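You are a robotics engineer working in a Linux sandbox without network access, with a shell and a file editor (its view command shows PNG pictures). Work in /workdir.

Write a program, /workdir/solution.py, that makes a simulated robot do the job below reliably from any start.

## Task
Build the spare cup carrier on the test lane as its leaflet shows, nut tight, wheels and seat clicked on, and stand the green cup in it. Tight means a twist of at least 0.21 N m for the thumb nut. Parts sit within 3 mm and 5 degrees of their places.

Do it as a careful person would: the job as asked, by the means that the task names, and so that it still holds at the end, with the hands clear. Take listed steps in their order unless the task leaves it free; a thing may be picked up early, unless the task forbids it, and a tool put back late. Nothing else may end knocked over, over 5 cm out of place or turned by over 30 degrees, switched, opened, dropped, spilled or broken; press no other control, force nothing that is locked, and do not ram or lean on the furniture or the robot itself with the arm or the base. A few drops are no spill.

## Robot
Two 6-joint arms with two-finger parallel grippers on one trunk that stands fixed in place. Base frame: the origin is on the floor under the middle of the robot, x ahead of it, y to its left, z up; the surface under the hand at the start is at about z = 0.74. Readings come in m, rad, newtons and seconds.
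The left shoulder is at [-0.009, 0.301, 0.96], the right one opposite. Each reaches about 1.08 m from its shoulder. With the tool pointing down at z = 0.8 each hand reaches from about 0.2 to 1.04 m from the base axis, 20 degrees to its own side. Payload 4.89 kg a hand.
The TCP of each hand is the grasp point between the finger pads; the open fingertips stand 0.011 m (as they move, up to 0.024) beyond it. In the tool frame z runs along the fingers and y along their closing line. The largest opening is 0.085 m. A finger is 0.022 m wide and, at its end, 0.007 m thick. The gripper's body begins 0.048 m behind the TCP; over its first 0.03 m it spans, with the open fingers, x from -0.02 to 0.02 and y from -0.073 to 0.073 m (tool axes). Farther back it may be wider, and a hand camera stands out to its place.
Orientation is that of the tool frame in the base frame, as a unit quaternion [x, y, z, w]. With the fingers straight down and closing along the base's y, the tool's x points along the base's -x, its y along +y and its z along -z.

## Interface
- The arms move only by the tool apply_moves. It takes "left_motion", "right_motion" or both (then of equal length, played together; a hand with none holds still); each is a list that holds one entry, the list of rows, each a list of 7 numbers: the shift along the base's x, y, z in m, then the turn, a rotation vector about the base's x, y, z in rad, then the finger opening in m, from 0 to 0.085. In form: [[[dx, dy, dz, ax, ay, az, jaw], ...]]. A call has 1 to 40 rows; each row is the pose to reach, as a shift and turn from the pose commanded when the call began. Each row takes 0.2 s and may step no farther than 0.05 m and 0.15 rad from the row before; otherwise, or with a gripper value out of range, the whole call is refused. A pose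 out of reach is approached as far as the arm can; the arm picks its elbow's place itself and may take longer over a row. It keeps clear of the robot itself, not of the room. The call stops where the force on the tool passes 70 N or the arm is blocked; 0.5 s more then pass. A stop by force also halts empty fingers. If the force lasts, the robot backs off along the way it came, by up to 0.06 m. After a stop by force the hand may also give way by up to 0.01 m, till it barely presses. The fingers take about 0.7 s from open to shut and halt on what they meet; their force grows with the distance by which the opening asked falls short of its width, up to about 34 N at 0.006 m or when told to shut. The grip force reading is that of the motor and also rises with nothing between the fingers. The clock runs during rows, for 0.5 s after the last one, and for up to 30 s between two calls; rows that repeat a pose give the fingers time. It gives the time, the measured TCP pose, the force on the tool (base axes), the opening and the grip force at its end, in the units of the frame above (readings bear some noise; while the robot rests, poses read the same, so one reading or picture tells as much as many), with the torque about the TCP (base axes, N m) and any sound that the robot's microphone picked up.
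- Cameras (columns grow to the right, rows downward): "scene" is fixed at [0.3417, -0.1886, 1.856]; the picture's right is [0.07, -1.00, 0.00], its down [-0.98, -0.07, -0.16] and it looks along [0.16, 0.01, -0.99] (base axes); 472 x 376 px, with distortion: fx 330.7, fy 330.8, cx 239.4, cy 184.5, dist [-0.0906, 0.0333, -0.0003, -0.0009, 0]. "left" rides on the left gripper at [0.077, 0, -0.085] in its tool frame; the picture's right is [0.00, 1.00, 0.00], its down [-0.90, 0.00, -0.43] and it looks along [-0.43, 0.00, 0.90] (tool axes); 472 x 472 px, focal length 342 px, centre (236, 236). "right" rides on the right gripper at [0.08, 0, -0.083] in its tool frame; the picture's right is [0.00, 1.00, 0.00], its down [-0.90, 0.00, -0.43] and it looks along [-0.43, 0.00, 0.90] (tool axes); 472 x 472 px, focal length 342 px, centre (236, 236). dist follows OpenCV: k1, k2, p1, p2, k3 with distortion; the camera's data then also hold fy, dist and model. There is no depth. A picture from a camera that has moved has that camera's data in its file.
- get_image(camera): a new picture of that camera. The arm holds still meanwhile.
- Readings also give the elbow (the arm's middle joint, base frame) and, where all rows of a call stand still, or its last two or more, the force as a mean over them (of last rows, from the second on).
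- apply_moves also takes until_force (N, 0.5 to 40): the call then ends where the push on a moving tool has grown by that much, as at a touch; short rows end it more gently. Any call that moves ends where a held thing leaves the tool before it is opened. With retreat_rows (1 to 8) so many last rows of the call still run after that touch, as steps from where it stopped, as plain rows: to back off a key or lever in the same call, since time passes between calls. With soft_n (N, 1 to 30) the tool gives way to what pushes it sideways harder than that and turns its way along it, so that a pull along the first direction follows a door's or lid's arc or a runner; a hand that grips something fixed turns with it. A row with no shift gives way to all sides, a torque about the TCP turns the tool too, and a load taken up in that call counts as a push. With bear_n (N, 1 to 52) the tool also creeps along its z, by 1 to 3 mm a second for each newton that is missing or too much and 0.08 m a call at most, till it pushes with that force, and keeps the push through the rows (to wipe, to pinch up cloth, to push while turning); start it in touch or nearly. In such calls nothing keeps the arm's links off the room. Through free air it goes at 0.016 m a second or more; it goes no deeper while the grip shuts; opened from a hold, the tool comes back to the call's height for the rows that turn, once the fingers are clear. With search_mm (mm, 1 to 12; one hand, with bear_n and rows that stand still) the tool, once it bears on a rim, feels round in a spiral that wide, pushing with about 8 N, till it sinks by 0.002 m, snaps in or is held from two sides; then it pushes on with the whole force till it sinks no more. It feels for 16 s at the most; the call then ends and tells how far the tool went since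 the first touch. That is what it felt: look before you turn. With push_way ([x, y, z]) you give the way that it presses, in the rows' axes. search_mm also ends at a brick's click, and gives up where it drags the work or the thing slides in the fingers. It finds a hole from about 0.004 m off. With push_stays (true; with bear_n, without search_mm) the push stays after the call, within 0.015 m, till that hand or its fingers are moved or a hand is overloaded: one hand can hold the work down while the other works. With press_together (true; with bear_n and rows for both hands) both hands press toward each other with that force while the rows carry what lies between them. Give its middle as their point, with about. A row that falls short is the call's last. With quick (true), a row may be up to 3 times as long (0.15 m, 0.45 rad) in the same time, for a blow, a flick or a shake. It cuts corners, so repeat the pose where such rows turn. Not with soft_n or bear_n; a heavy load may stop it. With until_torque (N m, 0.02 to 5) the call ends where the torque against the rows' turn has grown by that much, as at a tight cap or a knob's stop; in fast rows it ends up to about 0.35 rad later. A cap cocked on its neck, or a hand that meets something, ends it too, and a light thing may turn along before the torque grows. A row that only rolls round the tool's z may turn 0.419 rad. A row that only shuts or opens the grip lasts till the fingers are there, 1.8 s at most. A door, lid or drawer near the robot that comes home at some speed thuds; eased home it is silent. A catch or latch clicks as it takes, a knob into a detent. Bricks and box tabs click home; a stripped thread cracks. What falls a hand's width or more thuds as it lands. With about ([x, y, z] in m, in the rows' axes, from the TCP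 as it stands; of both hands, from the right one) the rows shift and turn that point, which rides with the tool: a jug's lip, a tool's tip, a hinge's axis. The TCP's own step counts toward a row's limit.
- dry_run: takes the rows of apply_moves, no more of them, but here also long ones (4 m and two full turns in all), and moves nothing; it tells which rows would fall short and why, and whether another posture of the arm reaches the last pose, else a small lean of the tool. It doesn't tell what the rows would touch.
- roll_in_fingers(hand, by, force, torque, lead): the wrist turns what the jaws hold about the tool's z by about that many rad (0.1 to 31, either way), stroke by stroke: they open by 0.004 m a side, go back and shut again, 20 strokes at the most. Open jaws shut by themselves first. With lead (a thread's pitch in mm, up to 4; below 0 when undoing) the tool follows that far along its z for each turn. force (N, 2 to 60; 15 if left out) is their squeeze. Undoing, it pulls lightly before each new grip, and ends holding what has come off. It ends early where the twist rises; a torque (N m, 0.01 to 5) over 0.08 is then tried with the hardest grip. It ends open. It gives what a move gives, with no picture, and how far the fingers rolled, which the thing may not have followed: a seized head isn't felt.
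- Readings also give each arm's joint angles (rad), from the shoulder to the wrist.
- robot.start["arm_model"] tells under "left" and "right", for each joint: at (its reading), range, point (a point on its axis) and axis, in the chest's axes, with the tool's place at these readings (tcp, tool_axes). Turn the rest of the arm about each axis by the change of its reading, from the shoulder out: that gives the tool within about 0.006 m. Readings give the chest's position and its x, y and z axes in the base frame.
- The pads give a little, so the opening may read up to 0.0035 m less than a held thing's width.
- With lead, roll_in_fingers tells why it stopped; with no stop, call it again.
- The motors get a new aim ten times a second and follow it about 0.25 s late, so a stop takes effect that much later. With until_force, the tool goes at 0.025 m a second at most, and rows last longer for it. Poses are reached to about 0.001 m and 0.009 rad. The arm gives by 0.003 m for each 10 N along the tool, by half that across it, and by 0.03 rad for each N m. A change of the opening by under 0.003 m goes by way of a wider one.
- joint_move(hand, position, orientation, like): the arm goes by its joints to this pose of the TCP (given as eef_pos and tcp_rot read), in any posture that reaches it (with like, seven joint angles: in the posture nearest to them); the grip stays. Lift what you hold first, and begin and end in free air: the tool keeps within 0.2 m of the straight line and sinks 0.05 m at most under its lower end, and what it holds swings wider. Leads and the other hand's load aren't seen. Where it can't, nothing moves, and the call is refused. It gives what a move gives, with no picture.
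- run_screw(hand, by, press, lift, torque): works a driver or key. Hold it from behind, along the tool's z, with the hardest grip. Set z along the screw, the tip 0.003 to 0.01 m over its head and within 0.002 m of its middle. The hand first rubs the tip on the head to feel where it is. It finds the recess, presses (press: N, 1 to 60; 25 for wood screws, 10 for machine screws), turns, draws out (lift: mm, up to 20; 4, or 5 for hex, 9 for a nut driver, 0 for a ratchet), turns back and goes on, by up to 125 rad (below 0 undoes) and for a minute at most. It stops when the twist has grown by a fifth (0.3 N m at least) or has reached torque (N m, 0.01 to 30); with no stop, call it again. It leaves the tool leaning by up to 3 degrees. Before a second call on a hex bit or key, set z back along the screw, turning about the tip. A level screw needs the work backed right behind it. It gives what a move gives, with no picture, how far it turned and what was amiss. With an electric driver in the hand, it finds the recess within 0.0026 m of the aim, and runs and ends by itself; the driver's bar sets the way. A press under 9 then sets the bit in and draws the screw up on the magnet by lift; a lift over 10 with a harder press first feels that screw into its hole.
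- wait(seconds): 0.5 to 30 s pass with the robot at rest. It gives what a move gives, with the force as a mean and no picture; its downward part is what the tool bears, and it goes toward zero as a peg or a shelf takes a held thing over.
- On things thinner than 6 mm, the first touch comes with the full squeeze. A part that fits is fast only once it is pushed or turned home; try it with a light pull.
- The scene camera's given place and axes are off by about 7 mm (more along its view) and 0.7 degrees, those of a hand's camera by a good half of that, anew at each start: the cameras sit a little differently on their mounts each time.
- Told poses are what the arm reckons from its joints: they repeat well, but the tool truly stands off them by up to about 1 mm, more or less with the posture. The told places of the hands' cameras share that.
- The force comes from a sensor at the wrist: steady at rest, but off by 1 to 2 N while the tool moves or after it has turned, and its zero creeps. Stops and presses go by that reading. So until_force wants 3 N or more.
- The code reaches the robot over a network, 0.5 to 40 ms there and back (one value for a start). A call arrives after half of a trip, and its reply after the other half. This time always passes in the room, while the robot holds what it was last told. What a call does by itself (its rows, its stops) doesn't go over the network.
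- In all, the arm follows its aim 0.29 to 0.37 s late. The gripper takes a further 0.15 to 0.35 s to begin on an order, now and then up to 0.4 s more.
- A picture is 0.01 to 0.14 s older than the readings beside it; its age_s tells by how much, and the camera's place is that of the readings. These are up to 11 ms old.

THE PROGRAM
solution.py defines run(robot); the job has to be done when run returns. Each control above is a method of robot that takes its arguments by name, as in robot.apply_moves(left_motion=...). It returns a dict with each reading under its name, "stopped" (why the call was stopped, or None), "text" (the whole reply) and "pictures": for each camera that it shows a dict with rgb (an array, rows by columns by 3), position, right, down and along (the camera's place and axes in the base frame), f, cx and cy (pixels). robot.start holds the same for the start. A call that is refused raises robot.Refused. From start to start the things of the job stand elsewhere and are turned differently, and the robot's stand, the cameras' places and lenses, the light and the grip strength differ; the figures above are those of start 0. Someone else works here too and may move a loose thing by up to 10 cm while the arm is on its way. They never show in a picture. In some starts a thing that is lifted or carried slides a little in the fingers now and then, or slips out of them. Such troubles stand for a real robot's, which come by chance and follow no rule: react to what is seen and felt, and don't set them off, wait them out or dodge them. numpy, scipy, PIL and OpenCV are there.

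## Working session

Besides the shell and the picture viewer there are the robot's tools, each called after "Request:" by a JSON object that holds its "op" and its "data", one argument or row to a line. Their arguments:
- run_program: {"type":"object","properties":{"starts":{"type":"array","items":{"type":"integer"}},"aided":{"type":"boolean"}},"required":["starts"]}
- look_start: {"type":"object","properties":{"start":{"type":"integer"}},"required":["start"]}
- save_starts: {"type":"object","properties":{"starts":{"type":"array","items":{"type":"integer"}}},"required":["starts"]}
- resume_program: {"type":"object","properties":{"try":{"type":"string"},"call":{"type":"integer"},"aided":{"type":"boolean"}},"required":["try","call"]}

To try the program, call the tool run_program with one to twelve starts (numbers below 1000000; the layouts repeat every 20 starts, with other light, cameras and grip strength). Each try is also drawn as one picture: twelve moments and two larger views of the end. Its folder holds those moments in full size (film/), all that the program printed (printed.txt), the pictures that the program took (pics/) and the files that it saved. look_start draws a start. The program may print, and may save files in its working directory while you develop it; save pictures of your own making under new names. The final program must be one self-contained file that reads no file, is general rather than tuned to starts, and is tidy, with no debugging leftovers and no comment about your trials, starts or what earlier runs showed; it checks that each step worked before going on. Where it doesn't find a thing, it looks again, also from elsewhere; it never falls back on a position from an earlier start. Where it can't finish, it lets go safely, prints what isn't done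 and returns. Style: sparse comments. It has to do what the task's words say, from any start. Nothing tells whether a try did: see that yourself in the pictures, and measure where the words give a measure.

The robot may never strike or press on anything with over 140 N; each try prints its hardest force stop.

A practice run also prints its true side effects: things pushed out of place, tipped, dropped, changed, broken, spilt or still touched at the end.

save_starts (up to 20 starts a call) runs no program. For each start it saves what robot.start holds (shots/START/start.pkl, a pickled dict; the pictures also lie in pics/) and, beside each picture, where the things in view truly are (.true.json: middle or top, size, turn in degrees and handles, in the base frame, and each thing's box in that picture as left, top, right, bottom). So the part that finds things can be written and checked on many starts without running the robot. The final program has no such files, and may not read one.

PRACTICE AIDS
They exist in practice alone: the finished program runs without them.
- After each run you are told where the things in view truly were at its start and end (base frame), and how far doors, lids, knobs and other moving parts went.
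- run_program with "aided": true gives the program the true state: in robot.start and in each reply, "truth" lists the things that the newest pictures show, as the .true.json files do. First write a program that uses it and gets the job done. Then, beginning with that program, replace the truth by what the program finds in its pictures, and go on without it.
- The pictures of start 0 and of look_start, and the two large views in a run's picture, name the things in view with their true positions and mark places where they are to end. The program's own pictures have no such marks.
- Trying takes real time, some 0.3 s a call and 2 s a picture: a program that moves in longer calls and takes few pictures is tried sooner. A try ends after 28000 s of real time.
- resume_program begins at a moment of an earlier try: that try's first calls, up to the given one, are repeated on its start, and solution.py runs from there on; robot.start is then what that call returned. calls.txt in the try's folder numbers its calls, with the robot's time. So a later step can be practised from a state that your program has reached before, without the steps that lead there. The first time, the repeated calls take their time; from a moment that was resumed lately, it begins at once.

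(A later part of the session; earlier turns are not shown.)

```bash
cd /workdir && cat src/g_scout.py src/h_grasps.py
```

```text
LARGE = {'cup': 1, 'drum': 1, 'sled': 1, 'seat': 1, 'seal': 1, 'clamp': 1}
SMALL = {'nut': 1, 'weight': 2, 'wheel': 4, 'slug': 2}
TINTS = {'nut': (0.6, 0, -0.6), 'wheel': (-1.2, 0, 1.2), 'slug': (0.8, -0.8, 0)}
LYING_TILTS = {'nut': [90], 'weight': [90], 'wheel': [90], 'slug': [90], 'clamp': [90, 104], 'cup': [82]}
LEVEL = [3 * MM, 3 * MM, 0.7 * MM, 0.002, 0.002, 0.05]
ASKEW = [3 * MM, 3 * MM, 3 * MM, 0.08, 0.08, 0.08]
REST_HEIGHT = 9.7 * MM


def tint_fits(thing, views, others):
    """Whether a coloured part has its colour, judged against what lies around it."""
    if thing.kind not in TINTS:
        return True
    solid, contrasts = thing.shape.solids[0], []
    skin = np.vstack([circle((0, 0), (solid.r + solid.bore) / 2, solid.z1)[0],
                      *[circle((0, 0), solid.r, k * solid.z1)[0] for k in (0.35, 0.7)]])
    ground = np.vstack([circle(thing.pose(solid.z1 / 2 * UP), solid.r + d, thing.points[:, 2].min())[0]
                        for d in (8 * MM, 13 * MM)])
    for view in views:
        samples = [P[view.sees(P, [thing.body, *others])] for P in (thing.pose(skin), ground)]
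        if min(map(len, samples)) > 12:
            own, beside = (view.at(view.log, view.pixels(P)) @ TINTS[thing.kind] for P in samples)
            contrasts.append(np.percentile(own, 75) - np.median(beside))
    return bool(contrasts) and np.mean(contrasts) > 0.2


class Stance:
    """One way for a part to rest on a level surface, with the level edges that it shows from above."""

    def __init__(self, kind, tilt=0):
        shape = SHAPES[kind]
        self.kind, self.pose = kind, Pose((0, 0, 0))
        self.rims, self.span = shape.tops, np.pi * (kind in ('sled', 'clamp'))
        if tilt:
            R = turn([np.radians(tilt), 0, 0])
            self.pose = Pose([0, shape.high / 2, -(shape.points @ R[2]).min()], R)
            eye = self.pose.inv()(10 * UP)
            P, along = shape.edges(eye)
            shown = ~shape.hides(P, eye) & (np.abs(along @ R[2]) < 0.8)
            P, along = self.pose(P[shown]), along[shown] @ R.T * [1, 1, 0]
            P[:, 2] = np.round(P[:, 2] / (5 * MM)) * 5 * MM
            along /= norm(along)[:, None]
            self.rims = [(P[P[:, 2] == z], along[P[:, 2] == z]) for z in np.unique(P[:, 2])]
            self.span = np.pi if kind in SMALL else 2 * np.pi
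        elif not self.span:
            self.rims = [rim for rim in shape.tops if norm(rim[0][:, :2].mean(axis=0)) < MM]


class Scout(Bench):
    """Finds the parts."""

    def around(self, thing):
        return [other.body for other in self.standing if other is not thing and other.kind != 'rest'
                and norm(other.pose.p - thing.pose.p) < other.shape.reach + thing.shape.reach + 0.08]

    def has_room(self, thing):
        """Whether a part could be where it seems to be, on the table or on top of other things."""
        others = [other for other in [*self.things, self.leaflet] if other and other.kind != 'rest']
        if any((thing.pose.p - point) @ outward > 0.01 for point, outward in self.walls):
            return False
        below = [other for other in others if thing.overlaps(other)]
        if not (below and thing.askew):
            return not below
        inside = [(gaps < -2.5 * MM).mean() for other in below for gaps in (thing.gaps(other), other.gaps(thing))]
        twin = any(other.kind in SMALL and norm(other.middle - thing.middle) < 0.012 for other in below)
        return max(inside) < 0.04 and not twin and min(thing.gaps(other).min() for other in below) < 4 * MM

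    def guesses(self, stance, plan, base, stray):
        reach = max(norm(P[:, :2]).max() for P, _ in stance.rims)
        yaws = np.arange(0, stance.span + 1e-6, 1.6 * plan.cell / reach)
        for score, place in plan.search(stance.rims, base, yaws, 60, 0.015):
            thing = Thing(stance.kind, place * stance.pose, askew=stray and (base > TABLE or stance.kind in LARGE))
            if thing.askew:
                core = thing.points - 0.3 * (thing.points - thing.points.mean(axis=0)) * [1, 1, 0]
                rests = -(8 if thing.kind in SMALL else 20) * MM < self.relief.above(self.relief.close, core) < 8 * MM
            if score > 0.18 and (rests if thing.askew else self.has_room(thing)):
                yield thing

    def best_views(self, thing, views):
        points, others = thing.points[::5], self.around(thing)
        views = [view for view in views if view.sees(points).mean() > 0.3]
        return sorted(views, key=lambda v: -v.sees(points, others).mean() / (0.3 + norm(v.pose.p - thing.pose.p)))[:6]

    def find_rest(self, seal, views):
        """Finds how the rest lies under the seal, so that the fingers can keep off its bars."""
        shape, views = SHAPES['rest'], self.best_views(seal, views)[:3]
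        shifts = np.array(list(itertools.product(*[np.arange(-12, 13, 1.5)] * 2, [0]))) * MM
        poses = [Pose([*seal.pose.p[:2], TABLE], spin(yaw)) for yaw in np.radians(np.arange(0, 180, 3))]
        scores = np.array([support(shape, pose, views, [seal.body], shifts) for pose in poses])
        which, shift = np.unravel_index(scores.argmax(), scores.shape)
        self.things = [thing for thing in self.things if thing.kind != 'rest']
        self.things.append(Thing('rest', poses[which].moved(shifts[shift])))

    def confirm(self, thing, views):
        """Fits a guessed part to the pictures and tells how well they show it."""
        shape, pose, others, views = thing.shape, thing.pose, self.around(thing), self.best_views(thing, views)
        if thing.kind == 'drum':
            pose = max((pose.spun(yaw) for yaw in np.radians(np.arange(0, 180, 3))),
                       key=lambda turned: support(shape, turned, views[:3])[0])
        spans = (6, 5, 4, 4, 3, 2, 2, 1.5) if thing.askew else (4, 3, 2, 2, 1.5)
        thing.pose = fit(shape, pose, views, ASKEW if thing.askew else LEVEL, others, spans)[0]
        score = support(shape, thing.pose, views, others)[0] * tint_fits(thing, views, others)
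        if not thing.askew:
            thing.pose = thing.pose.at_height(pose.p[2])
        return score

    def try_tilts(self, thing, views):
        """The best fit of a part that may lean on something, with its score."""
        shifts = np.array(list(itertools.product(*[np.arange(-6, 7, 2)] * 2, np.arange(-12, 13, 3)))) * MM
        options = []
        for tilt, heading in itertools.product((0.15, 0.3, 0.5), np.radians(np.arange(0, 360, 45))):
            pose = Pose(thing.middle, turn(tilt * spin(heading)[0])) * thing.pose.moved(-thing.middle)
            scores = support(thing.shape, pose, views, shifts=shifts)
            options.append((scores.max(), Thing(thing.kind, pose.moved(shifts[scores.argmax()]), askew=True)))
        best = sorted(options, key=lambda option: -option[0])[:3]
        return max(((self.confirm(leant, views) - 0.05, leant) for _, leant in best), key=lambda option: option[0])

    def missing(self):
        return {kind: lack for kind, count in {**LARGE, **SMALL}.items()
                if (lack := count - sum(thing.kind == kind for thing in self.things))}

    def candidates(self, kinds, views, middle, half, stray):
        """Guesses at missing parts in an area, the best first; stray ones may lie anyhow, on anything."""
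        lacking, found = {kind: lack for kind, lack in self.missing().items() if kind in kinds}, []
        plan = lacking and Plan(views, middle[:2] - half, middle[:2] + half, (1.25 if kinds is SMALL else 2.2) * MM)
        for kind, lack in lacking.items():
            ways = [(0, TABLE, False)] + [(0, TABLE + REST_HEIGHT, False)] * (kind == 'seal')
            if stray:
                ways += [(tilt, TABLE + z * MM, True) for tilt in [0, *LYING_TILTS.get(kind, [])]
                         for z in (0, 7, 14, 23, 31, 40, 48, 57, 67, 77) if tilt or z or kind in LARGE]
            for tilt, base, anyhow in ways:
                guesses = self.guesses(Stance(kind, tilt), plan, base, anyhow)
                found += [(self.confirm(thing, views) - 0.04 * thing.askew, thing)
                          for thing in itertools.islice(guesses, lack + 3 - 2 * anyhow)]
        return sorted(found, key=lambda entry: -entry[0])

    def collect(self, views, middle, half, least, stray=False):
        """Adds the missing parts that the pictures show in an area."""
        for kinds in (LARGE, SMALL):
            found = self.candidates(kinds, views, middle, half, stray)
            found += [self.try_tilts(thing, views) for _, thing in found[:3 * stray]]
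            for score, thing in sorted(found, key=lambda entry: -entry[0]):
                if score > least and thing.kind in self.missing() and self.has_room(thing):
                    self.things.append(thing)
                    if thing.kind == 'seal' and not thing.askew and thing.pose.p[2] > TABLE + REST_HEIGHT / 2:
                        self.find_rest(thing, views)

    def look_around(self, spot, distance, slants):
        """Pictures of a spot from several sides, in which the known things are dimmed."""
        arm, views = min(self.arms, key=lambda a: norm((spot - a.base)[:2]) + 0.1 * (a is not self.active)), []
        for slant in slants:
            with contextlib.suppress(Trouble):
                views.append(self.look_at(arm, spot, distance, unlike=views, slant=slant))
        backdrop = self.leaflet.points if self.leaflet else np.zeros((0, 3))
        for view in views:
            view.discount([thing.body for thing in self.standing], backdrop)
        return views

    def search_near(self, spot, distance, slants, stray, followed):
        """Looks for the missing parts round a spot, and follows up the best leads from close by."""
        views = self.look_around(spot, distance, slants)
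        leads = [lead for kinds in (LARGE, SMALL) if views for lead in self.candidates(kinds, views, spot, 0.2, stray)]
        fresh = (thing for score, thing in leads if score > 0.24 and thing.kind in self.missing()
                 and all(norm(thing.middle - place) > 0.03 for place in followed))
        for thing in itertools.islice(fresh, 4):
            followed.append(thing.middle)
            size = max(thing.shape.reach, thing.shape.high / 2)
            views = self.look_around(thing.middle, 0.16 + size, (0, 0.45, 0.45))
            if len(views) > 1:
                self.collect(views, thing.middle, size + 0.04, least=0.36, stray=stray)

    def search_table(self, near, stray=False):
        """Looks over the table, closer each time, till all parts are known."""
        for distance, slants in ((0.28, (0, 0.3)), (0.23, (0.4, 0.3))):
            step, followed = 0.8 * distance, []
            grid = itertools.product(np.arange(-0.3, 0.35, step), np.arange(-0.42, 0.55, step), [0])
            for spot in [near, *sorted(self.lane.pose.p + list(grid), key=lambda spot: norm(spot - near))]:
                if self.missing():
                    self.search_near(spot, distance, slants, stray, followed)
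        if self.missing():
            raise Failure('not found: ' + ', '.join(self.missing()))

    def find_parts(self):
        self.collect(self.views, self.lane.pose.p - [0, 0.03, 0], np.array([0.38, 0.51]), least=0.27)
        self.search_table(self.lane.pose.p)
        self.views, self.headroom = [], 0
        self.field = cv2.convexHull(np.float32([thing.pose.p[:2] / MM for thing in self.things]))

    def find_again(self, thing):
        """Forgets where a part was and looks for it, first around that place."""
        self.things.remove(thing)
        self.headroom = thing.shape.high
        self.search_table(np.r_[thing.middle[:2], TABLE], stray=True)
        self.headroom = 0
        found = [other for other in self.things if other.kind == thing.kind][-1]
        found.has_fallen = thing.has_fallen or found.toppled
        if found.toppled and found.kind in SMALL and (found.middle - thing.middle)[:2] @ found.pose.R[:2, 2] < 0:
            found.pose = found.pose * found.shape.end_for_end  # what tips over points away from where it stood

    def check_places(self, views, but):
        """Makes sure that the loose parts in these pictures have not been moved."""
        shifts = np.array(list(itertools.product(range(-3, 4), range(-3, 4), [0]))) * MM
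        for thing in self.standing:
            if thing.kind in {**LARGE, **SMALL} and not thing.fixed and thing is not but:
                others = [other.body for other in self.standing if other is not thing]
                showing = [view for view in views if view.sees(thing.points[::3], others).mean() > 0.6]
                if showing and support(thing.shape, thing.pose, showing[-1:], others, shifts).max() < 0.18:
                    raise Misplaced(thing)


class Grasp:
    """The tool's pose in the frame of the part that it holds."""

    def __init__(self, width, tip, yaw, lean, out=0, aside=0, roll=0, cost=0):
        self.width, self.axial = width * MM, lean == out == aside == 0
        self.fall = max(2.2 - tip, 1) * MM  # fingers that reach below the part let it go this high
        self.cost = cost + 1.6 * abs(lean) + 0.25 * (lean < 0)
        R = attitude(yaw, lean, -np.sign(out) * np.radians(roll))
        low_corner = -np.sign(lean) * R[:, 0]
        shift = min(11 * abs(np.sin(lean)), 8)
        touch = spin(yaw) @ [aside, out, tip + (11 - shift) * abs(np.sin(lean))]
        self.pose = Pose((touch - shift * low_corner) * MM - fingertip(self.width) * R[:, 2], R)
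        self.wide, self.ajar = min(self.width + 11 * MM, OPEN), min(self.width + (4 if out else 6) * MM, OPEN)


def grasps(width, tip, yaws=(0,), leans=(0, 10, 20, 30, 40, 50, -10, -20, -30), out=0, **options):
    return [Grasp(width, tip, np.radians(yaw), np.radians(lean), side, **options)
            for yaw in yaws for lean in leans for side in {out, -out}]


def cylinder_grasps(width, deep, shallow):
    found = grasps(width, deep) + grasps(width, shallow, cost=0.25)
    for side in SIDES:
        found += grasps(width, shallow, leans=(0, 15, -15), aside=5 * side, cost=0.7)
    return found


def righting_grasps(width, tip, radius, yaws=(0,)):
    """Steep grasps, which suit a part both lying on its side and upright."""
    found = []
    for lean in (52, 60, 67, -28, -36):
        overhang = (11 + min(11 * abs(np.sin(np.radians(lean))), 8)) * np.cos(np.radians(lean)) - radius + 1.8
        found += grasps(width, tip, yaws, [lean], aside=np.sign(lean) * max(overhang, 0), cost=0.7 * (lean < 0))
    return found


GRASPS = {
    'clamp': grasps(26, 1.5, (0, 180)) + grasps(75.8, 18, (90, 270), cost=0.5),
    'sled': grasps(16, 9, range(0, 360, 15)),
    'wheel': cylinder_grasps(21.5, 2.2, 4),
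    'seal': grasps(13, -1, leans=(0, 5, 10, 20, 28, -5, -10, -20), out=50.3)
    + grasps(13, 0.4, leans=(0, 5, 10, 20, -5, -10), out=50.3, cost=1.2),
    'drum': grasps(25.4, 6.5, range(0, 360, 15), leans=(0, 10, 20, 30, -10, -20)),
    'nut': cylinder_grasps(27.6, 2.2, 3.5),
    'weight': cylinder_grasps(24.9, 3, 8),
    'slug': cylinder_grasps(14, 8, 12),
    'seat': grasps(15.4, 14, out=39.3),
    'cup': grasps(5, 86, out=39.6, roll=7),
}
RIGHTING_GRASPS = {
    'clamp': righting_grasps(75.8, 14, 7, (90, 270)),
    'wheel': righting_grasps(21.5, 1.5, 10.8),
    'nut': righting_grasps(27.6, 1.5, 13.5),
    'weight': righting_grasps(24.9, 3, 12.2),
    'slug': righting_grasps(14, 3, 6.9),
    'cup': righting_grasps(71, 35, 35),
}
WALL_GRASPS = grasps(4, 24, range(0, 360, 15), leans=(0, 15, 30), out=58.8)


def turning_grasps(kind):
    """Grasps to lay a small part on its side or to turn it there: from either end, and square to its axis."""
    shape, found = SHAPES[kind], list(RIGHTING_GRASPS[kind])
    for grasp in map(copy.copy, RIGHTING_GRASPS[kind]):
        grasp.pose = shape.end_for_end * grasp.pose
        found.append(grasp)
    for side in SIDES:
        found += grasps(found[0].width / MM, shape.high / 2 / MM - 11, leans=[90 * side],
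                        aside=-side * (shape.reach / MM - 2.2), cost=-1.5)
    return found


def same_poses(thing, pose):
    """The poses in which a part looks and serves just as in this one."""
    if thing.shape.round and min(pose.tilt, np.pi - pose.tilt) <= TOPPLED:
        return [pose.spun(yaw - pose.yaw) for yaw in np.radians(np.arange(0, 360, 2 if thing.kind == 'seal' else 7.5))]
    if thing.shape.round:
        pose = pose.spun(np.arctan2(pose.R[2, 1], pose.R[2, 0]))
    return [pose, pose.spun(np.pi)]


class Transfer:
    """One way to bring a part from where it is to a goal."""

    def __init__(self, cost, arm, thing, grasp, start, goal):
        self.cost, self.arm, self.thing, self.grasp, self.start, self.goal = cost, arm, thing, grasp, start, goal


def transfers(relief, arm, thing, start, goal, grasp):
    """The ways to bring a part from start to goal with this grasp."""
    ends = []
    for pose, jaw in ((start, grasp.wide), (goal.moved(grasp.fall * UP), grasp.ajar)):
        ends.append([])
        for same in same_poses(thing, pose):
            tool = same * grasp.pose
            cost = relief.admits(arm, tool, jaw) if tool.tilt > 1.9 else None
            if cost is not None and relief.lets_pass(arm, [tool.moved(z * UP) for z in (0.04, 0.08)]):
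                ends[-1].append((cost, arm.joints(tool)[1], same))
        if not ends[-1]:
            return
    for cost, twist, same in ends[0]:
        extra, place = min(((other + 0.05 * abs(twist - turned) + 0.04 * abs(turned), place)
                            for other, turned, place in ends[1]), key=lambda entry: entry[0])
        yield Transfer(grasp.cost + cost + extra, arm, thing, grasp, same, place.moved(-grasp.fall * UP))


class Planner(Scout):
    """Chooses how to grip the parts."""

    def hover(self, pose, jaws, load=None, least=20 * MM):
        """The pose raised till the fingers and a load are clear of what is under them."""
        points = np.vstack([hand_points(round(jaw / MM))[0] for jaw in jaws] + ([] if load is None else [load]))
        return pose.moved(np.clip(CLEARANCE - self.relief.above(self.relief.wide, pose(points)), least, 0.15) * UP)

    def ways(self, things, goal, choices, tried):
        """The ways to bring one of the things to the goal, the best first, unlike those tried before."""
        queue, order = [], itertools.count()
        for grasp in sorted(choices, key=lambda grasp: grasp.cost):
            while queue and queue[0][0] <= grasp.cost:
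                yield heapq.heappop(queue)[-1]
            for thing, arm in itertools.product(things, self.arms):
                for way in transfers(self.relief, arm, thing, thing.pose, goal, grasp):
                    repeated = sum(max(1 - angle_between(way.start.R @ grasp.pose.R, R), 0) for R in tried)
                    heapq.heappush(queue, (way.cost + 0.15 * (arm is not self.active) + 0.7 * repeated, next(order), way))
        while queue:
            yield heapq.heappop(queue)[-1]

    def passable(self, way):
        arm, grasp = way.arm, way.grasp
        load = grasp.pose.inv()(way.thing.shape.points)
        fetch = self.hover(way.start * grasp.pose, [grasp.width])
        bring = self.hover(way.goal * grasp.pose, [grasp.width, OPEN], load)
        return (self.route(arm, bring, fetch, hand_outline(grasp.wide, load))
                and self.route(arm, bring, arm.home, hand_outline(OPEN))
                and self.route(arm, fetch, bring, hand_outline(grasp.wide)))

    def plan(self, things, goal, choices, tried=()):
        return next(filter(self.passable, itertools.islice(self.ways(things, goal, choices, tried), 40)), None)

    def free_spots(self, thing):
        """Places on the table where a part can be set down and gripped anew, the best first."""
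        reach, relief = thing.shape.reach, self.relief
        disc = np.vstack([circle((0, 0), r, 0)[0] for r in np.arange(4 * MM, reach + 0.032, 0.012)])
        spots = []
        for x, y in itertools.product(np.arange(-0.26, 0.2, 0.03), np.arange(-0.36, 0.36, 0.03)):
            spot = self.lane.pose.p + [x, y, 0]
            inside = cv2.pointPolygonTest(self.field, tuple(map(float, spot[:2] / MM)), True) * MM
            if inside > 0.5 * reach and relief.above(relief.wide, spot + disc) > -MM:
                spots.append(Pose(spot, spin(self.lane.pose.yaw)))
        return sorted(spots, key=lambda spot: norm(spot.p - thing.pose.p) + 0.8 * norm(spot.p - self.lane.pose.p))

    def links(self, thing, start, goal, choices):
        return any(any(transfers(self.relief, arm, thing, start, goal, grasp)) for grasp in choices for arm in self.arms)

    def plan_onto(self, thing, places, choices, tried):
        if not any(self.relief.admits(arm, same * grasp.pose, grasp.wide) is not None
                   for grasp in choices for arm in self.arms for same in same_poses(thing, thing.pose)):
            return None
        return next(filter(None, (self.plan([thing], place, choices, tried) for place in places)), None)

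    def plan_shift(self, thing, suits, tried):
        """A way to set a part down upright on a free spot that suits or, where that takes two goes, on its side."""
        spots, righting = self.free_spots(thing), RIGHTING_GRASPS.get(thing.kind, [])
        suited = itertools.islice(filter(suits, spots), 25)
        way = self.plan_onto(thing, suited, righting if thing.toppled else GRASPS[thing.kind], tried)
        if way is None and thing.toppled and thing.kind in SMALL:
            lying = Stance(thing.kind, 90).pose
            places = (place for spot in spots[:36:3] for heading in np.radians(np.arange(0, 360, 45))
                      if self.links(thing, place := spot.spun(heading) * lying, spot, righting))
            way = self.plan_onto(thing, places, turning_grasps(thing.kind), tried)
        return way

    def plan_detour(self, thing, goal, choices, tried):
        """For a part that cannot go straight to its goal: a way to regrip it, or to move a neighbour aside."""
        def serves(spot):
            return self.links(thing, spot, goal, choices)

        way = self.plan_shift(thing, serves, tried)
        neighbours = [other for other in self.things if other.kind in GRASPS and not other.fixed and other is not thing
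                      and norm(other.pose.p - thing.pose.p) < 0.2]
        for other in sorted(neighbours, key=lambda other: other.gaps(thing).min()):
            if way is None:
                self.things.remove(other)
                in_the_way = self.plan_shift(thing, serves, tried)
                self.things.append(other)
                way = in_the_way and self.plan_shift(other, lambda spot: norm(spot.p - thing.pose.p) > 0.2, tried)
        return way
```

```bash
cd /workdir && cat src/i_job.py src/y_run.py src/z_debug.py
```

```text
class Handler(Planner):
    """Picks parts up and sets them down."""

    def look_from(self, arm, pose):
        self.travel(arm, pose)
        return arm.look()

    def look_down_on(self, arm, thing, hover):
        """A picture from straight above the thing, with the tool turned about as it is at the hover."""
        jaw, top = arm.jaw, np.r_[thing.middle[:2], thing.points[:, 2].max()]
        like = attitude(swing_and_yaw(hover.R)[1], lean=0.31)
        view = self.look_at(arm, top, 0.15 + 0.6 * min(thing.shape.reach, 0.09), like, steer=0.6)
        arm.jaw = jaw
        return view

    def measure(self, thing, views):
        """Corrects a thing's pose; tells how well each picture shows it and how much higher than taken it seems."""
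        shape, pose, others = thing.shape, thing.pose, self.around(thing)
        grid = np.arange(-4, 4.1, 0.5) * MM
        shifts = np.array(list(itertools.product(grid, grid, [0])))
        start = pose.moved(shifts[support(shape, pose, views[:1], others, shifts).argmax()])
        seen = fit(shape, start, views, ASKEW if thing.askew else LEVEL, others, (5, 4, 3, 2, 2, 1.5), prior=pose)[0]
        thing.pose = seen if thing.askew else seen.at_height(pose.p[2])
        return [support(shape, seen, [view], others)[0] for view in views], seen.p[2] - pose.p[2]

    def check_way(self, way):
        """Looks over the stretch along which the part is to be carried."""
        middle, length = (way.start.p + way.goal.p) / 2, norm(way.goal.p - way.start.p)
        views = []
        if length > 0.17:
            with contextlib.suppress(Trouble):
                views.append(self.look_at(way.arm, middle, 0.18 + 0.5 * length))
        self.check_places(views, way.thing)

    def take_hold(self, way):
        """Looks closely at the part and closes the fingers on it."""
        arm, thing, grasp = way.arm, way.thing, way.grasp
        self.check_way(way)
        thing.pose, arm.jaw = way.start, grasp.wide
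        views = []
        for least in (0.27, 0.2):
            hover = self.hover(thing.pose * grasp.pose, [grasp.width])
            views.append(self.look_from(arm, hover) if views else self.look_down_on(arm, thing, hover))
            scores, rise = self.measure(thing, views)
            in_view = views[-1].sees(thing.points, self.around(thing)).mean() > 0.25
            if in_view and scores[-1] < least or abs(rise) > 7 * MM:
                raise Misplaced(thing)
        self.check_places(views, thing)
        tool = thing.pose * grasp.pose
        arm.move(straight(arm.aim, tool.at_height(arm.aim.p[2])))
        if arm.feel(tool, 5, step=4 * MM) and arm.pose.p[2] > tool.p[2] + 2 * MM:
            raise Misplaced(thing, 'or something near it stopped the fingers')
        arm.grip(0)
        if abs(arm.width - grasp.width) > 3.5 * MM:
            width = arm.width
            arm.grip(grasp.wide)
            raise Misplaced(thing, f'was missed; the fingers closed to {width / MM:.0f} mm')
        held = arm.pose.inv() * thing.pose
        arm.take(thing, held.moved([0, grasp.pose.inv().p[1] - held.p[1], 0]))

    def lift(self, arm):
        arm.withdraw(self.hover(arm.aim, [arm.width], arm.load_points, least=CLEARANCE))

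    def check_hold(self, arm):
        """Looks how the part lies in the fingers; it may have slid down or turned between them."""
        view = arm.look()
        arm.check_grip()
        shape, held, axes = arm.load.shape, view.tool * arm.in_hand, spin(swing_and_yaw(view.tool.R)[1])
        grip, large = view.tool([0, 0, fingertip(arm.width) - 5 * MM]), arm.load.kind in LARGE

        def fitted(drops, turns):
            asides = range(-8, 9) if large else [0]
            shifts = np.array(list(itertools.product(asides, np.arange(-2.4, 2.5, 0.8), drops))) * MM @ axes.T
            swung = [Pose(grip, turn(angle * axes[:, 1])) * held.moved(-grip) for angle in np.radians(turns)]
            scores = np.array([support(shape, pose, [view], shifts=shifts) for pose in swung])
            which, shift = np.unravel_index(scores.argmax(), scores.shape)
            loose = [MM if large else 0.15 * MM, 0.7 * MM, 1.5 * MM, 0.02, 0.03 if large else 0.005, 0.02]
            pose = fit(shape, swung[which].moved(shifts[shift]), [view], loose, spans=(4, 3, 2, 2, 1.5), axes=axes)[0]
            return support(shape, pose, [view])[0], pose

        score, pose = fitted(np.arange(-3.5, 1.1, 0.5), [0])
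        other, slid = fitted(np.arange(-13, -3.9, 0.6), range(-12, 13, 4) if large else [0])
        has_slid = other > score + 0.12 and slid.p[2] < held.p[2] - 4 * MM
        arm.in_hand = view.tool.inv() * (slid if has_slid else pose.at_height(held.p[2]))
        return max(score, other)

    def lower(self, arm, goal):
        """Carries the part over the goal, lowers it and tells whether it touched."""
        self.travel(arm, self.hover(goal * arm.in_hand.inv(), [arm.width], arm.load_points))
        self.check_hold(arm)
        tool = goal * arm.in_hand.inv()
        arm.move(straight(arm.aim, tool.at_height(arm.aim.p[2])))
        return arm.feel(tool.moved(-7 * MM * UP), 8)

    def let_go(self, arm, grasp):
        arm.unload()
        arm.grip(min(max(grasp.ajar, arm.width + 4 * MM), OPEN))
        self.clear(arm)

    def clear(self, arm):
        arm.withdraw(self.hover(arm.aim, [arm.width, OPEN], least=0))
        arm.jaw = OPEN

    def set_down(self, arm, grasp, goal):
        thing = arm.load
        if not self.lower(arm, goal):
            arm.feel(arm.aim.moved(-15 * MM * UP), 6)
        arm.check_grip()
        if arm.load_above(goal) > 12 * MM:
            raise Trouble(f'the {thing.kind} did not come down on the table')
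        self.let_go(arm, grasp)
        thing.pose, thing.askew = goal, False

    def shift(self, way):
        self.take_hold(way)
        self.lift(way.arm)
        self.set_down(way.arm, way.grasp, way.goal)

    def put_back(self, way):
        """Frees the hand of a part that it still holds, at the spot that the part came from or at another."""
        arm, thing = way.arm, way.thing
        for spot in [way.start][thing.askew:] + self.free_spots(thing)[:16:4]:
            places = [same for same in same_poses(thing, spot)
                      if self.relief.admits(arm, same * arm.in_hand.inv(), way.grasp.ajar) is not None]
            if places and arm.holds:
                try:
                    self.lift(arm)
                    return self.set_down(arm, way.grasp, min(places, key=lambda p: angle_between(p.R, way.start.R)))
                except Trouble as trouble:
                    print(trouble)


def run(robot):
    builder, steps = Builder(robot), list(STEPS)
    for phase in (lambda: builder.build(steps), builder.retire):
        try:
            phase()
        except (Trouble, Failure, robot.Refused) as problem:
            print('stopped:', problem)
    print('not done: ' + ', '.join(step.kind for step in steps) if steps else 'the carrier is built and the cup stands in it')


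import pickle, time, traceback
np.set_printoptions(precision=2, suppress=True, linewidth=170)
LOG = []
STATE = {}
def log(*a):
    P = STATE.get('P'); LOG.append(f"[{P.n} p{len(VIEWS) - 1} {P.t:.0f}s] " + ' '.join(str(x) for x in a))
class Proxy:
    def __init__(s, robot):
        s.r, s.n, s.start, s.Refused = robot, 0, robot.start, robot.Refused
        s.t = 0; s.last = robot.start; s.known = []
    def __getattr__(s, name):
        def call(**kw):
            r = getattr(s.r, name)(**kw); s.n += 1; s.t = r.get('t', s.t); s.last = r
            if r.get('stopped') and 'as much as was asked' not in r['stopped'] and 'it sank' not in r['stopped']: log('   !!', name, r['stopped'])
            for l in r['text'].split('\n'):
                if l.startswith('heard'): log('   !!', l)
            if name == 'roll_in_fingers': log('   roll', r.get('fingers rolled'), r[kw['hand'] + '_eef_pos'][2], r['stopped'])
            return r
        return call
VIEWS = []; RECS = []
_init = View.__init__
def init(s, picture, arm):
    _init(s, picture, arm); s.n = len(VIEWS); s.truth = arm.robot.last.get('truth') if arm.robot.n else None
    VIEWS.append((arm.robot.n, arm.side, s.jaw, s.truth))
    B = STATE.get('B')
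    for t in s.truth or []:
        kind = NAMES.get(t['name']); c = np.array(t['centre'])
        if not kind or not B or B.views: continue
        mid = UP * t['size'][2] / 2
        bel = [(arm.pose * arm.in_hand if arm.load is th else th.pose, th) for th in B.things if th.kind == kind and all(a.load is not th for a in B.arms if a is not arm)]
        if not bel: e = (kind, 'unknown', tuple(c), t['tilt'])
        else:
            p, th = min(bel, key=lambda b: norm(b[0](mid) - c)); d = c - p(mid)
            if norm(d) < (5 if th.fixed else 3.5) * MM and abs(min(t['tilt'], 180 - t['tilt']) - np.degrees(min(p.tilt, np.pi - p.tilt))) < 3.5: continue
            e = (kind, 'held' if arm.load is th else '', tuple(c), t['tilt'])
        if e not in SEEN: SEEN.add(e); log('   TRUTH', e[0], e[1], c * 1000, 'tilt', t['tilt'], 'off', (d / MM).round(1) if bel else '', 'in tool', (d @ arm.pose.R / MM).round(1) if e[1] == 'held' else (arm.pose.p * 1000).round())
SEEN = set()
NAMES = {'belt clamp':'clamp','carrier sled':'sled','drum seal':'seal','carrier drum':'drum','ballast weight':'weight','sensor slug':'slug','test cup':'cup','guide wheel':'wheel','thumb nut':'nut','cup seat':'seat'}
View.__init__ = init
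def dpose(a, b, R=np.eye(3)): return f"d {(a.p - b.p) @ R / MM} rot {np.degrees(turn_of(a.R @ b.R.T) @ R)}"
def raw(pose): return pose.p, pose.R
def wrapm(cls, name):
    def deco(f):
        orig = getattr(cls, name)
        setattr(cls, name, lambda *a, **k: f(orig, *a, **k))
    return deco
def rec(tag, B, thing, views, pose):
    RECS.append((tag, thing.kind, [v.n for v in views], raw(pose), [(t.kind, raw(t.pose)) for t in B.standing if t is not thing]))
@wrapm(Builder, 'measure')
def _(orig, B, thing, views, *a, **k):
    before = thing.pose; r = orig(B, thing, views, *a, **k)
    log('  measure', thing.kind, np.array(r[0]), f'rise {r[1] / MM:.1f}', dpose(thing.pose, before), 'lane', B.lane.pose.inv()(thing.pose.p) / MM, '' if thing.shape.round else f'{np.degrees(wrap(thing.pose.yaw - B.lane.pose.yaw, np.pi)):.1f}')
    rec('measure', B, thing, views, thing.pose); return r
def cand(B, r, thing): return f"{thing.kind} {r:.2f} {(thing.middle * 1000).round()} tilt {np.degrees(thing.pose.tilt):.0f} {'askew' * bool(thing.askew)} {'room' * bool(B.has_room(thing))}"
@wrapm(Builder, 'candidates')
def _(orig, B, *a):
    r = orig(B, *a)
    if not B.views and r: log('    candidates', '; '.join(cand(B, *c) for c in r[:4]))
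    return r
@wrapm(Builder, 'try_tilts')
def _(orig, B, *a):
    r = orig(B, *a); log('    tilted', cand(B, *r)); return r
@wrapm(Builder, 'find_again')
def _(orig, B, thing):
    log('FIND', thing.kind, (thing.middle * 1000).round()); t0 = time.process_time(); orig(B, thing); t = [t for t in B.things if t.kind == thing.kind][-1]
    log('FOUND', t.kind, (t.middle * 1000).round(), f'tilt {np.degrees(t.pose.tilt):.0f}', f'cpu {time.process_time() - t0:.0f}')
@wrapm(Builder, 'check_hold')
def _(orig, B, arm):
    th = arm.load; before = arm.in_hand
    try: r = orig(B, arm)
    finally: RECS.append(('hold', th.kind, [len(VIEWS) - 1], raw(arm.pose * arm.in_hand), [(th.kind, raw(arm.pose * before))]))
    log('  hold', th.kind, f'{r:.2f}', dpose(arm.in_hand, before), f'w {arm.width / MM:.1f}/{arm.held_width / MM:.1f}', true_off(arm)); return r
@wrapm(Builder, 'lower')
def _(orig, B, arm, goal):
    STATE['goal'] = goal
    r = orig(B, arm, goal); log(f'  lower gap {arm.load_above(goal) / MM:.1f}', 'touch' if arm.stopped else 'free', true_off(arm)); return r
@wrapm(Builder, 'take_hold')
def _(orig, B, way):
    log('pick', way.thing.kind, way.arm.side, f'lean {180 - np.degrees((way.start * way.grasp.pose).tilt):.0f} cost {way.cost:.2f}', (way.thing.pose.p * 1000).round())
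    return orig(B, way)
@wrapm(Builder, 'shift')
def _(orig, B, way):
    log('SHIFT', way.thing.kind, (way.goal.p * 1000).round(), f'tilt {np.degrees(way.start.tilt):.0f} -> {np.degrees(way.goal.tilt):.0f}'); return orig(B, way)
@wrapm(Builder, 'lift')
def _(orig, B, arm):
    orig(B, arm)
    if STATE.get('after_lift'): STATE['after_lift'](B, arm)
def enc(x):
    if isinstance(x, Pose): return ('#pose', x.p, x.R)
    if isinstance(x, Thing): return ('#thing', id(x), {k: enc(v) for k, v in vars(x).items() if k != 'shape'})
    if isinstance(x, Arm): return ('#arm', id(x), {k: enc(v) for k, v in vars(x).items() if k != 'robot'})
    if isinstance(x, (list, tuple)): return ('#list', type(x), [enc(v) for v in x])
    return x
def dec(x, robot, memo):
    if not isinstance(x, tuple): return x
    if x[0] == '#pose': return Pose(x[1], x[2])
    if x[0] == '#list': return x[1](dec(v, robot, memo) for v in x[2])
    if x[1] not in memo:
        o = memo[x[1]] = object.__new__(Thing if x[0] == '#thing' else Arm)
        vars(o).update({k: dec(v, robot, memo) for k, v in x[2].items()})
        if x[0] == '#thing': o.shape = SHAPES[o.kind]; o.has_fallen = getattr(o, 'has_fallen', False)
        else: o.robot = robot
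    return memo[x[1]]
@wrapm(Builder, 'install')
def _(orig, B, step):
    k = STATE['k'] = STEPS.index(step); log('STEP', step.kind)
    if k >= STATE.get('until', 99): raise SystemExit
    pickle.dump((k, STATE['P'].n, {a: enc(v) for a, v in vars(B).items() if a not in ('robot', 'drawn', 'views')}), open(f'state{k}.pkl', 'wb'))
    return orig(B, step)
def true_off(arm):
    th = arm.load; T = [t for t in arm.robot.last.get('truth') or [] if th and NAMES.get(t['name']) == th.kind]
    if not T: return ''
    p = (arm.pose * arm.in_hand)(UP * T[0]['size'][2] / 2); t = min(T, key=lambda t: norm(t['centre'] - p))
    return f"true {((t['centre'] - p) @ arm.pose.R / MM).round(1)} tilt {t['tilt']}"
@wrapm(Arm, 'press')
def _(orig, arm, *a, **k):
    p, t = arm.pose, arm.robot.t; orig(arm, *a, **k)
    log('  PRESS', *a, *k.values(), 'd', (arm.pose.p - p.p) @ p.R / MM, f"gap {arm.load_above(STATE['goal']) / MM:.1f} {arm.robot.t - t:.0f}s", true_off(arm), 'F', np.array(arm.robot.last[arm.side + '_ft_force']))
@wrapm(Arm, 'play')
def _(orig, arm, poses, **k):
    r = orig(arm, poses, **k)
    if r and not k and len(poses) > 1 and norm(arm.pose.p - poses[-1].p) > 2 * MM:
        log('   short', len(poses), dpose(arm.pose, poses[-1]), (poses[-1].p * 1000).round())
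    return r
_print = print
def print(*a): log('PRINT', *a); _print(*a)
_run = run
_build = Builder.build
def build(B, steps):
    STATE['B'] = B
    if 'state' not in STATE: return _build(B, steps)
    k, STATE['P'].n, state = STATE['state']; memo = {}
    vars(B).update({a: dec(v, B.robot, memo) for a, v in state.items()}); del steps[:k]
    while steps: B.install(steps[0]); steps.pop(0)
Builder.build = build
def run(robot):
    P = STATE['P'] = Proxy(robot); t0 = time.process_time()
    try:
        exec(open('/workdir/debug_cfg.py').read(), globals())
        if robot.start['t']:
            STATE['state'] = pickle.load(open(STATE['resume'], 'rb'))
            def blank(B, robot): B.robot, B.drawn, B.views = robot, (None, None), []
            Builder.__init__ = blank
        _run(P)
    except SystemExit: pass
    except Exception: log(traceback.format_exc()); _print(traceback.format_exc().split('\n')[-2])
    B = STATE.get('B')
    if B is None: return
    _print('calls', P.n, 'sim', round(P.t), 'cpu', round(time.process_time() - t0), 'MB', __import__('resource').getrusage(0).ru_maxrss // 1024)
    open('log.txt', 'w').write('\n'.join(LOG) + '\n')
    pickle.dump(dict(views=VIEWS, recs=RECS, arms={a.side: (a.mount.p, a.mount.R, a.mount_error.p, a.mount_error.R, a.offset) for a in B.arms}, lane=(B.lane.pose.p, B.lane.pose.R)), open('meta.pkl', 'wb'))
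```

```bash
cd /workdir && cat src/j_build.py
```

```text
class Step:
    """A part and its place in the frame of the thing that takes it; slack is how high it may seem when in (mm)."""

    def __init__(self, kind, holder, at, slack, clicks=False):
        self.kind, self.holder, self.clicks = kind, holder, clicks
        self.at, self.slack = np.array(at) * MM, slack * MM

    def place(self, holder):
        return Pose(holder.pose.p + spin(holder.pose.yaw) @ self.at, spin(holder.pose.yaw))

    def has_dropped_in(self, thing, goal):
        """Whether a part that left the fingers lies just where it belongs and needs nothing more."""
        aligned = thing.shape.round or abs(wrap(thing.pose.yaw - goal.yaw, np.pi)) < 0.05
        there = norm(thing.pose.p - goal.p) < 2.5 * MM and thing.pose.tilt < 0.06 and aligned
        return there and not self.clicks and self.kind != 'nut'


STEPS = [
    Step('clamp', 'lane', (0, 0, 14.4), 3.4),
    Step('sled', 'clamp', (0, 0, 10.1), 6),
    *[Step('wheel', 'sled', (x, y, 6.9), 5, clicks=True) for x, y in CORNERS],
    Step('seal', 'sled', (0, 0, 6.3), 8),
    Step('drum', 'sled', (0, 0, 11.6), 6),
    Step('nut', 'sled', (0, 0, 29.5), 3),
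    *[Step('weight', 'clamp', (33 * s, 0, 25.9), 6) for s in SIDES],
    *[Step('slug', 'drum', (0, 38 * s, 4.2), 3.4) for s in SIDES],
    Step('seat', 'drum', (0, 0, 32.7), 3.4, clicks=True),
    Step('cup', 'seat', (0, 0, 10.2), 7),
]
THREAD_LENGTH, THREAD_PITCH = 7 * MM, 1.25
NUT_TORQUES = (0.3, 0.3, 0.3, 0.27, 0.25, 0.235)  # N m, less each time that the fingers may have slipped first


class Builder(Handler):
    """Puts the carrier together."""

    def part(self, kind):
        return next(thing for thing in self.things if thing.kind == kind)

    def inspect(self, arm, thing, hover):
        views = [self.look_down_on(arm, thing, hover), self.look_from(arm, hover)]
        scores, rise = self.measure(thing, views)
        return max(scores) > 0.3, rise

    def insert(self, step, arm, goal):
        """Lowers the part into its place, feeling round for it and pushing it home where that is needed."""
        snaps = arm.snaps

        def is_in(slack):
            return arm.snaps > snaps if step.clicks else abs(arm.load_above(goal)) < slack

        for reach in (4, 6):
            self.lower(arm, goal)
            if arm.holds and not is_in(0) and arm.load_above(goal) > 0.65 * step.slack:
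                arm.press(12, search_mm=reach)
            for force in (20, 32) if step.clicks else ():
                if arm.holds and not is_in(0) and abs(arm.load_above(goal)) < step.slack:
                    arm.press(force)
            if is_in(step.slack):
                arm.load.askew = False
                return
            arm.check_grip()
            if step.kind in ('wheel', 'nut') and arm.load.has_fallen and arm.load_above(goal) < step.slack:
                raise UpsideDown(f'the {step.kind} does not take hold, so it will be turned over')
            self.lift(arm)
        raise Trouble(f'the {step.kind} does not go into its place')

    def tighten(self, arm, goal, torques):
        """Runs the held nut down its thread; tells whether it got tight and how far above its place it ended."""
        nut, in_hand = arm.load, arm.in_hand
        arm.unload()
        for torque in torques:
            arm.screw(25, THREAD_PITCH, torque=torque)
            nut.pose = arm.pose * in_hand
            if arm.stopped or nut.pose.p[2] < goal.p[2] - 3 * MM:
                break
        tight, high = 'torque asked for' in arm.stopped, nut.pose.p[2] - goal.p[2]
        nut.pose = goal.moved(max(high, 0) * UP)
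        self.clear(arm)
        return tight, high

    def screw_down(self, step, way, goal, hover):
        arm, nut = way.arm, way.thing
        for attempt in range(3):
            tight, high = self.tighten(arm, goal, NUT_TORQUES[2 * attempt:])
            if tight and high < step.slack:
                return
            nut.pose = goal.moved(THREAD_LENGTH / 2 * UP)
            seen, rise = self.inspect(arm, nut, hover.moved(0.01 * UP))
            if not seen and not tight:
                raise Misplaced(nut, 'is not on its thread')
            if attempt < 2:
                self.take_hold(Transfer(0, arm, nut, way.grasp, nut.pose.moved(seen * rise * UP), goal))
                if tight:
                    arm.screw(-2 * np.pi, THREAD_PITCH)
        raise Failure('the nut does not get tight in its place')

    def sits(self, step, arm, thing, goal, hover):
        for raised in (0.02, 0.05):
            thing.pose = goal
            seen, rise = self.inspect(arm, thing, hover.moved(raised * UP))
            if seen and abs(rise) < step.slack and norm(thing.pose.p - goal.p) < 3.5 * MM:
                return True
        return False

    def straighten(self, arm, hover):
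        """Turns the carrier back in line with the lane, as the nut drags it round within its play."""
        sled, drum = self.part('sled'), self.part('drum')
        seen, _ = self.inspect(arm, sled, hover.moved(0.03 * UP))
        skew = wrap(sled.pose.yaw - self.lane.pose.yaw, np.pi)
        way = seen and abs(skew) > np.radians(1.2) and self.plan([drum], drum.pose, WALL_GRASPS)
        if way:
            arm = way.arm
            try:
                self.take_hold(way)
                arm.move([Pose(drum.pose.p, spin(-skew * k)) * arm.aim.moved(-drum.pose.p) for k in (0.3, 0.6, 1)])
            except Trouble as trouble:
                print(trouble)
            if arm.load:
                self.let_go(arm, way.grasp)
            self.clear(arm)

    def put_in(self, step, way):
        arm, thing, grasp, holder = way.arm, way.thing, way.grasp, self.part(step.holder)
        self.engage(arm)
        arm.jaw = OPEN
        hover = self.hover(way.goal * grasp.pose, [grasp.width, OPEN], grasp.pose.inv()(thing.shape.points))
        yaw = way.goal.yaw - holder.pose.yaw
        if not self.inspect(arm, holder, hover)[0]:
            raise Trouble(f'the {holder.kind} is not seen in its place')
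        goal = step.place(holder).spun(yaw)
        self.take_hold(way)
        self.lift(arm)
        if step.kind == 'nut':
            self.insert(step, arm, goal.moved(THREAD_LENGTH * UP))
            self.screw_down(step, way, goal, hover)
        else:
            self.insert(step, arm, goal)
            self.let_go(arm, grasp)
            thing.pose = goal
            if not step.clicks and not self.sits(step, arm, thing, goal, hover):
                raise Misplaced(thing, 'is not seen in its place')
        thing.fixed = True
        if step.kind == 'nut':
            self.straighten(arm, hover)

    def recover(self, way, trouble):
        """Frees the hand after a trouble and finds the part again if it is lost."""
        arm, thing = way.arm, way.thing
        lost = trouble.thing if isinstance(trouble, Misplaced) else None
        if arm.holds:
            self.put_back(way)
        if arm.holds:
            raise Failure(f'the {thing.kind} cannot be set down')
        if arm.load:
            arm.unload()
            lost, thing.has_fallen = thing, True
        elif isinstance(trouble, UpsideDown):
            thing.pose = thing.pose * thing.shape.end_for_end
        if self.active is arm:
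            self.clear(arm)
        if lost:
            self.find_again(lost)

    def choose(self, spare, goal, tried):
        """The next transfer and what to do with it; a part that lies astray comes first, as it may be in the way."""
        kind = spare[0].kind
        choices = [grasp for grasp in GRASPS[kind] if grasp.axial or kind != 'nut']
        astray = [thing for thing in spare if thing.toppled or thing.askew]
        for group in (astray, [thing for thing in spare if thing not in astray]):
            if way := self.plan([thing for thing in group if not thing.toppled], goal, choices, tried):
                return way, True
            for thing in group:
                if way := self.plan_detour(thing, goal, choices, tried):
                    return way, False
        raise Failure(f'there is no way to grip the {kind}')

    def install(self, step):
        tried = []
        for _ in range(20):
            spare = [thing for thing in self.things if thing.kind == step.kind and not thing.fixed]
            goal = step.place(self.part(step.holder))
            for thing in spare:
                if step.has_dropped_in(thing, goal):
                    thing.fixed, thing.askew, thing.pose = True, False, Pose([*thing.pose.p[:2], goal.p[2]], goal.R)
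                    return
            way, to_goal = self.choose(spare, goal, tried)
            try:
                if to_goal:
                    self.put_in(step, way)
                else:
                    self.shift(way)
            except Trouble as trouble:
                print(trouble)
                tried.append(way.start.R @ way.grasp.pose.R)
                self.recover(way, trouble)
            if way.thing.fixed:
                return
        raise Failure(f'the {step.kind} could not be put in its place')

    def build(self, steps):
        """Does the steps in their order and strikes each off the list once it is done."""
        self.survey()
        self.find_parts()
        while steps:
            self.install(steps[0])
            steps.pop(0)

    def retire(self):
        """Sets down what a hand still holds and takes the hand out of the way."""
        arm = self.active
        if arm and arm.holds:
            arm.feel(arm.aim.moved(-0.25 * UP), 5, step=5 * MM)
            arm.unload()
            arm.grip(min(arm.width + 6 * MM, OPEN))
        if arm:
            self.clear(arm)
            self.park(arm)
```

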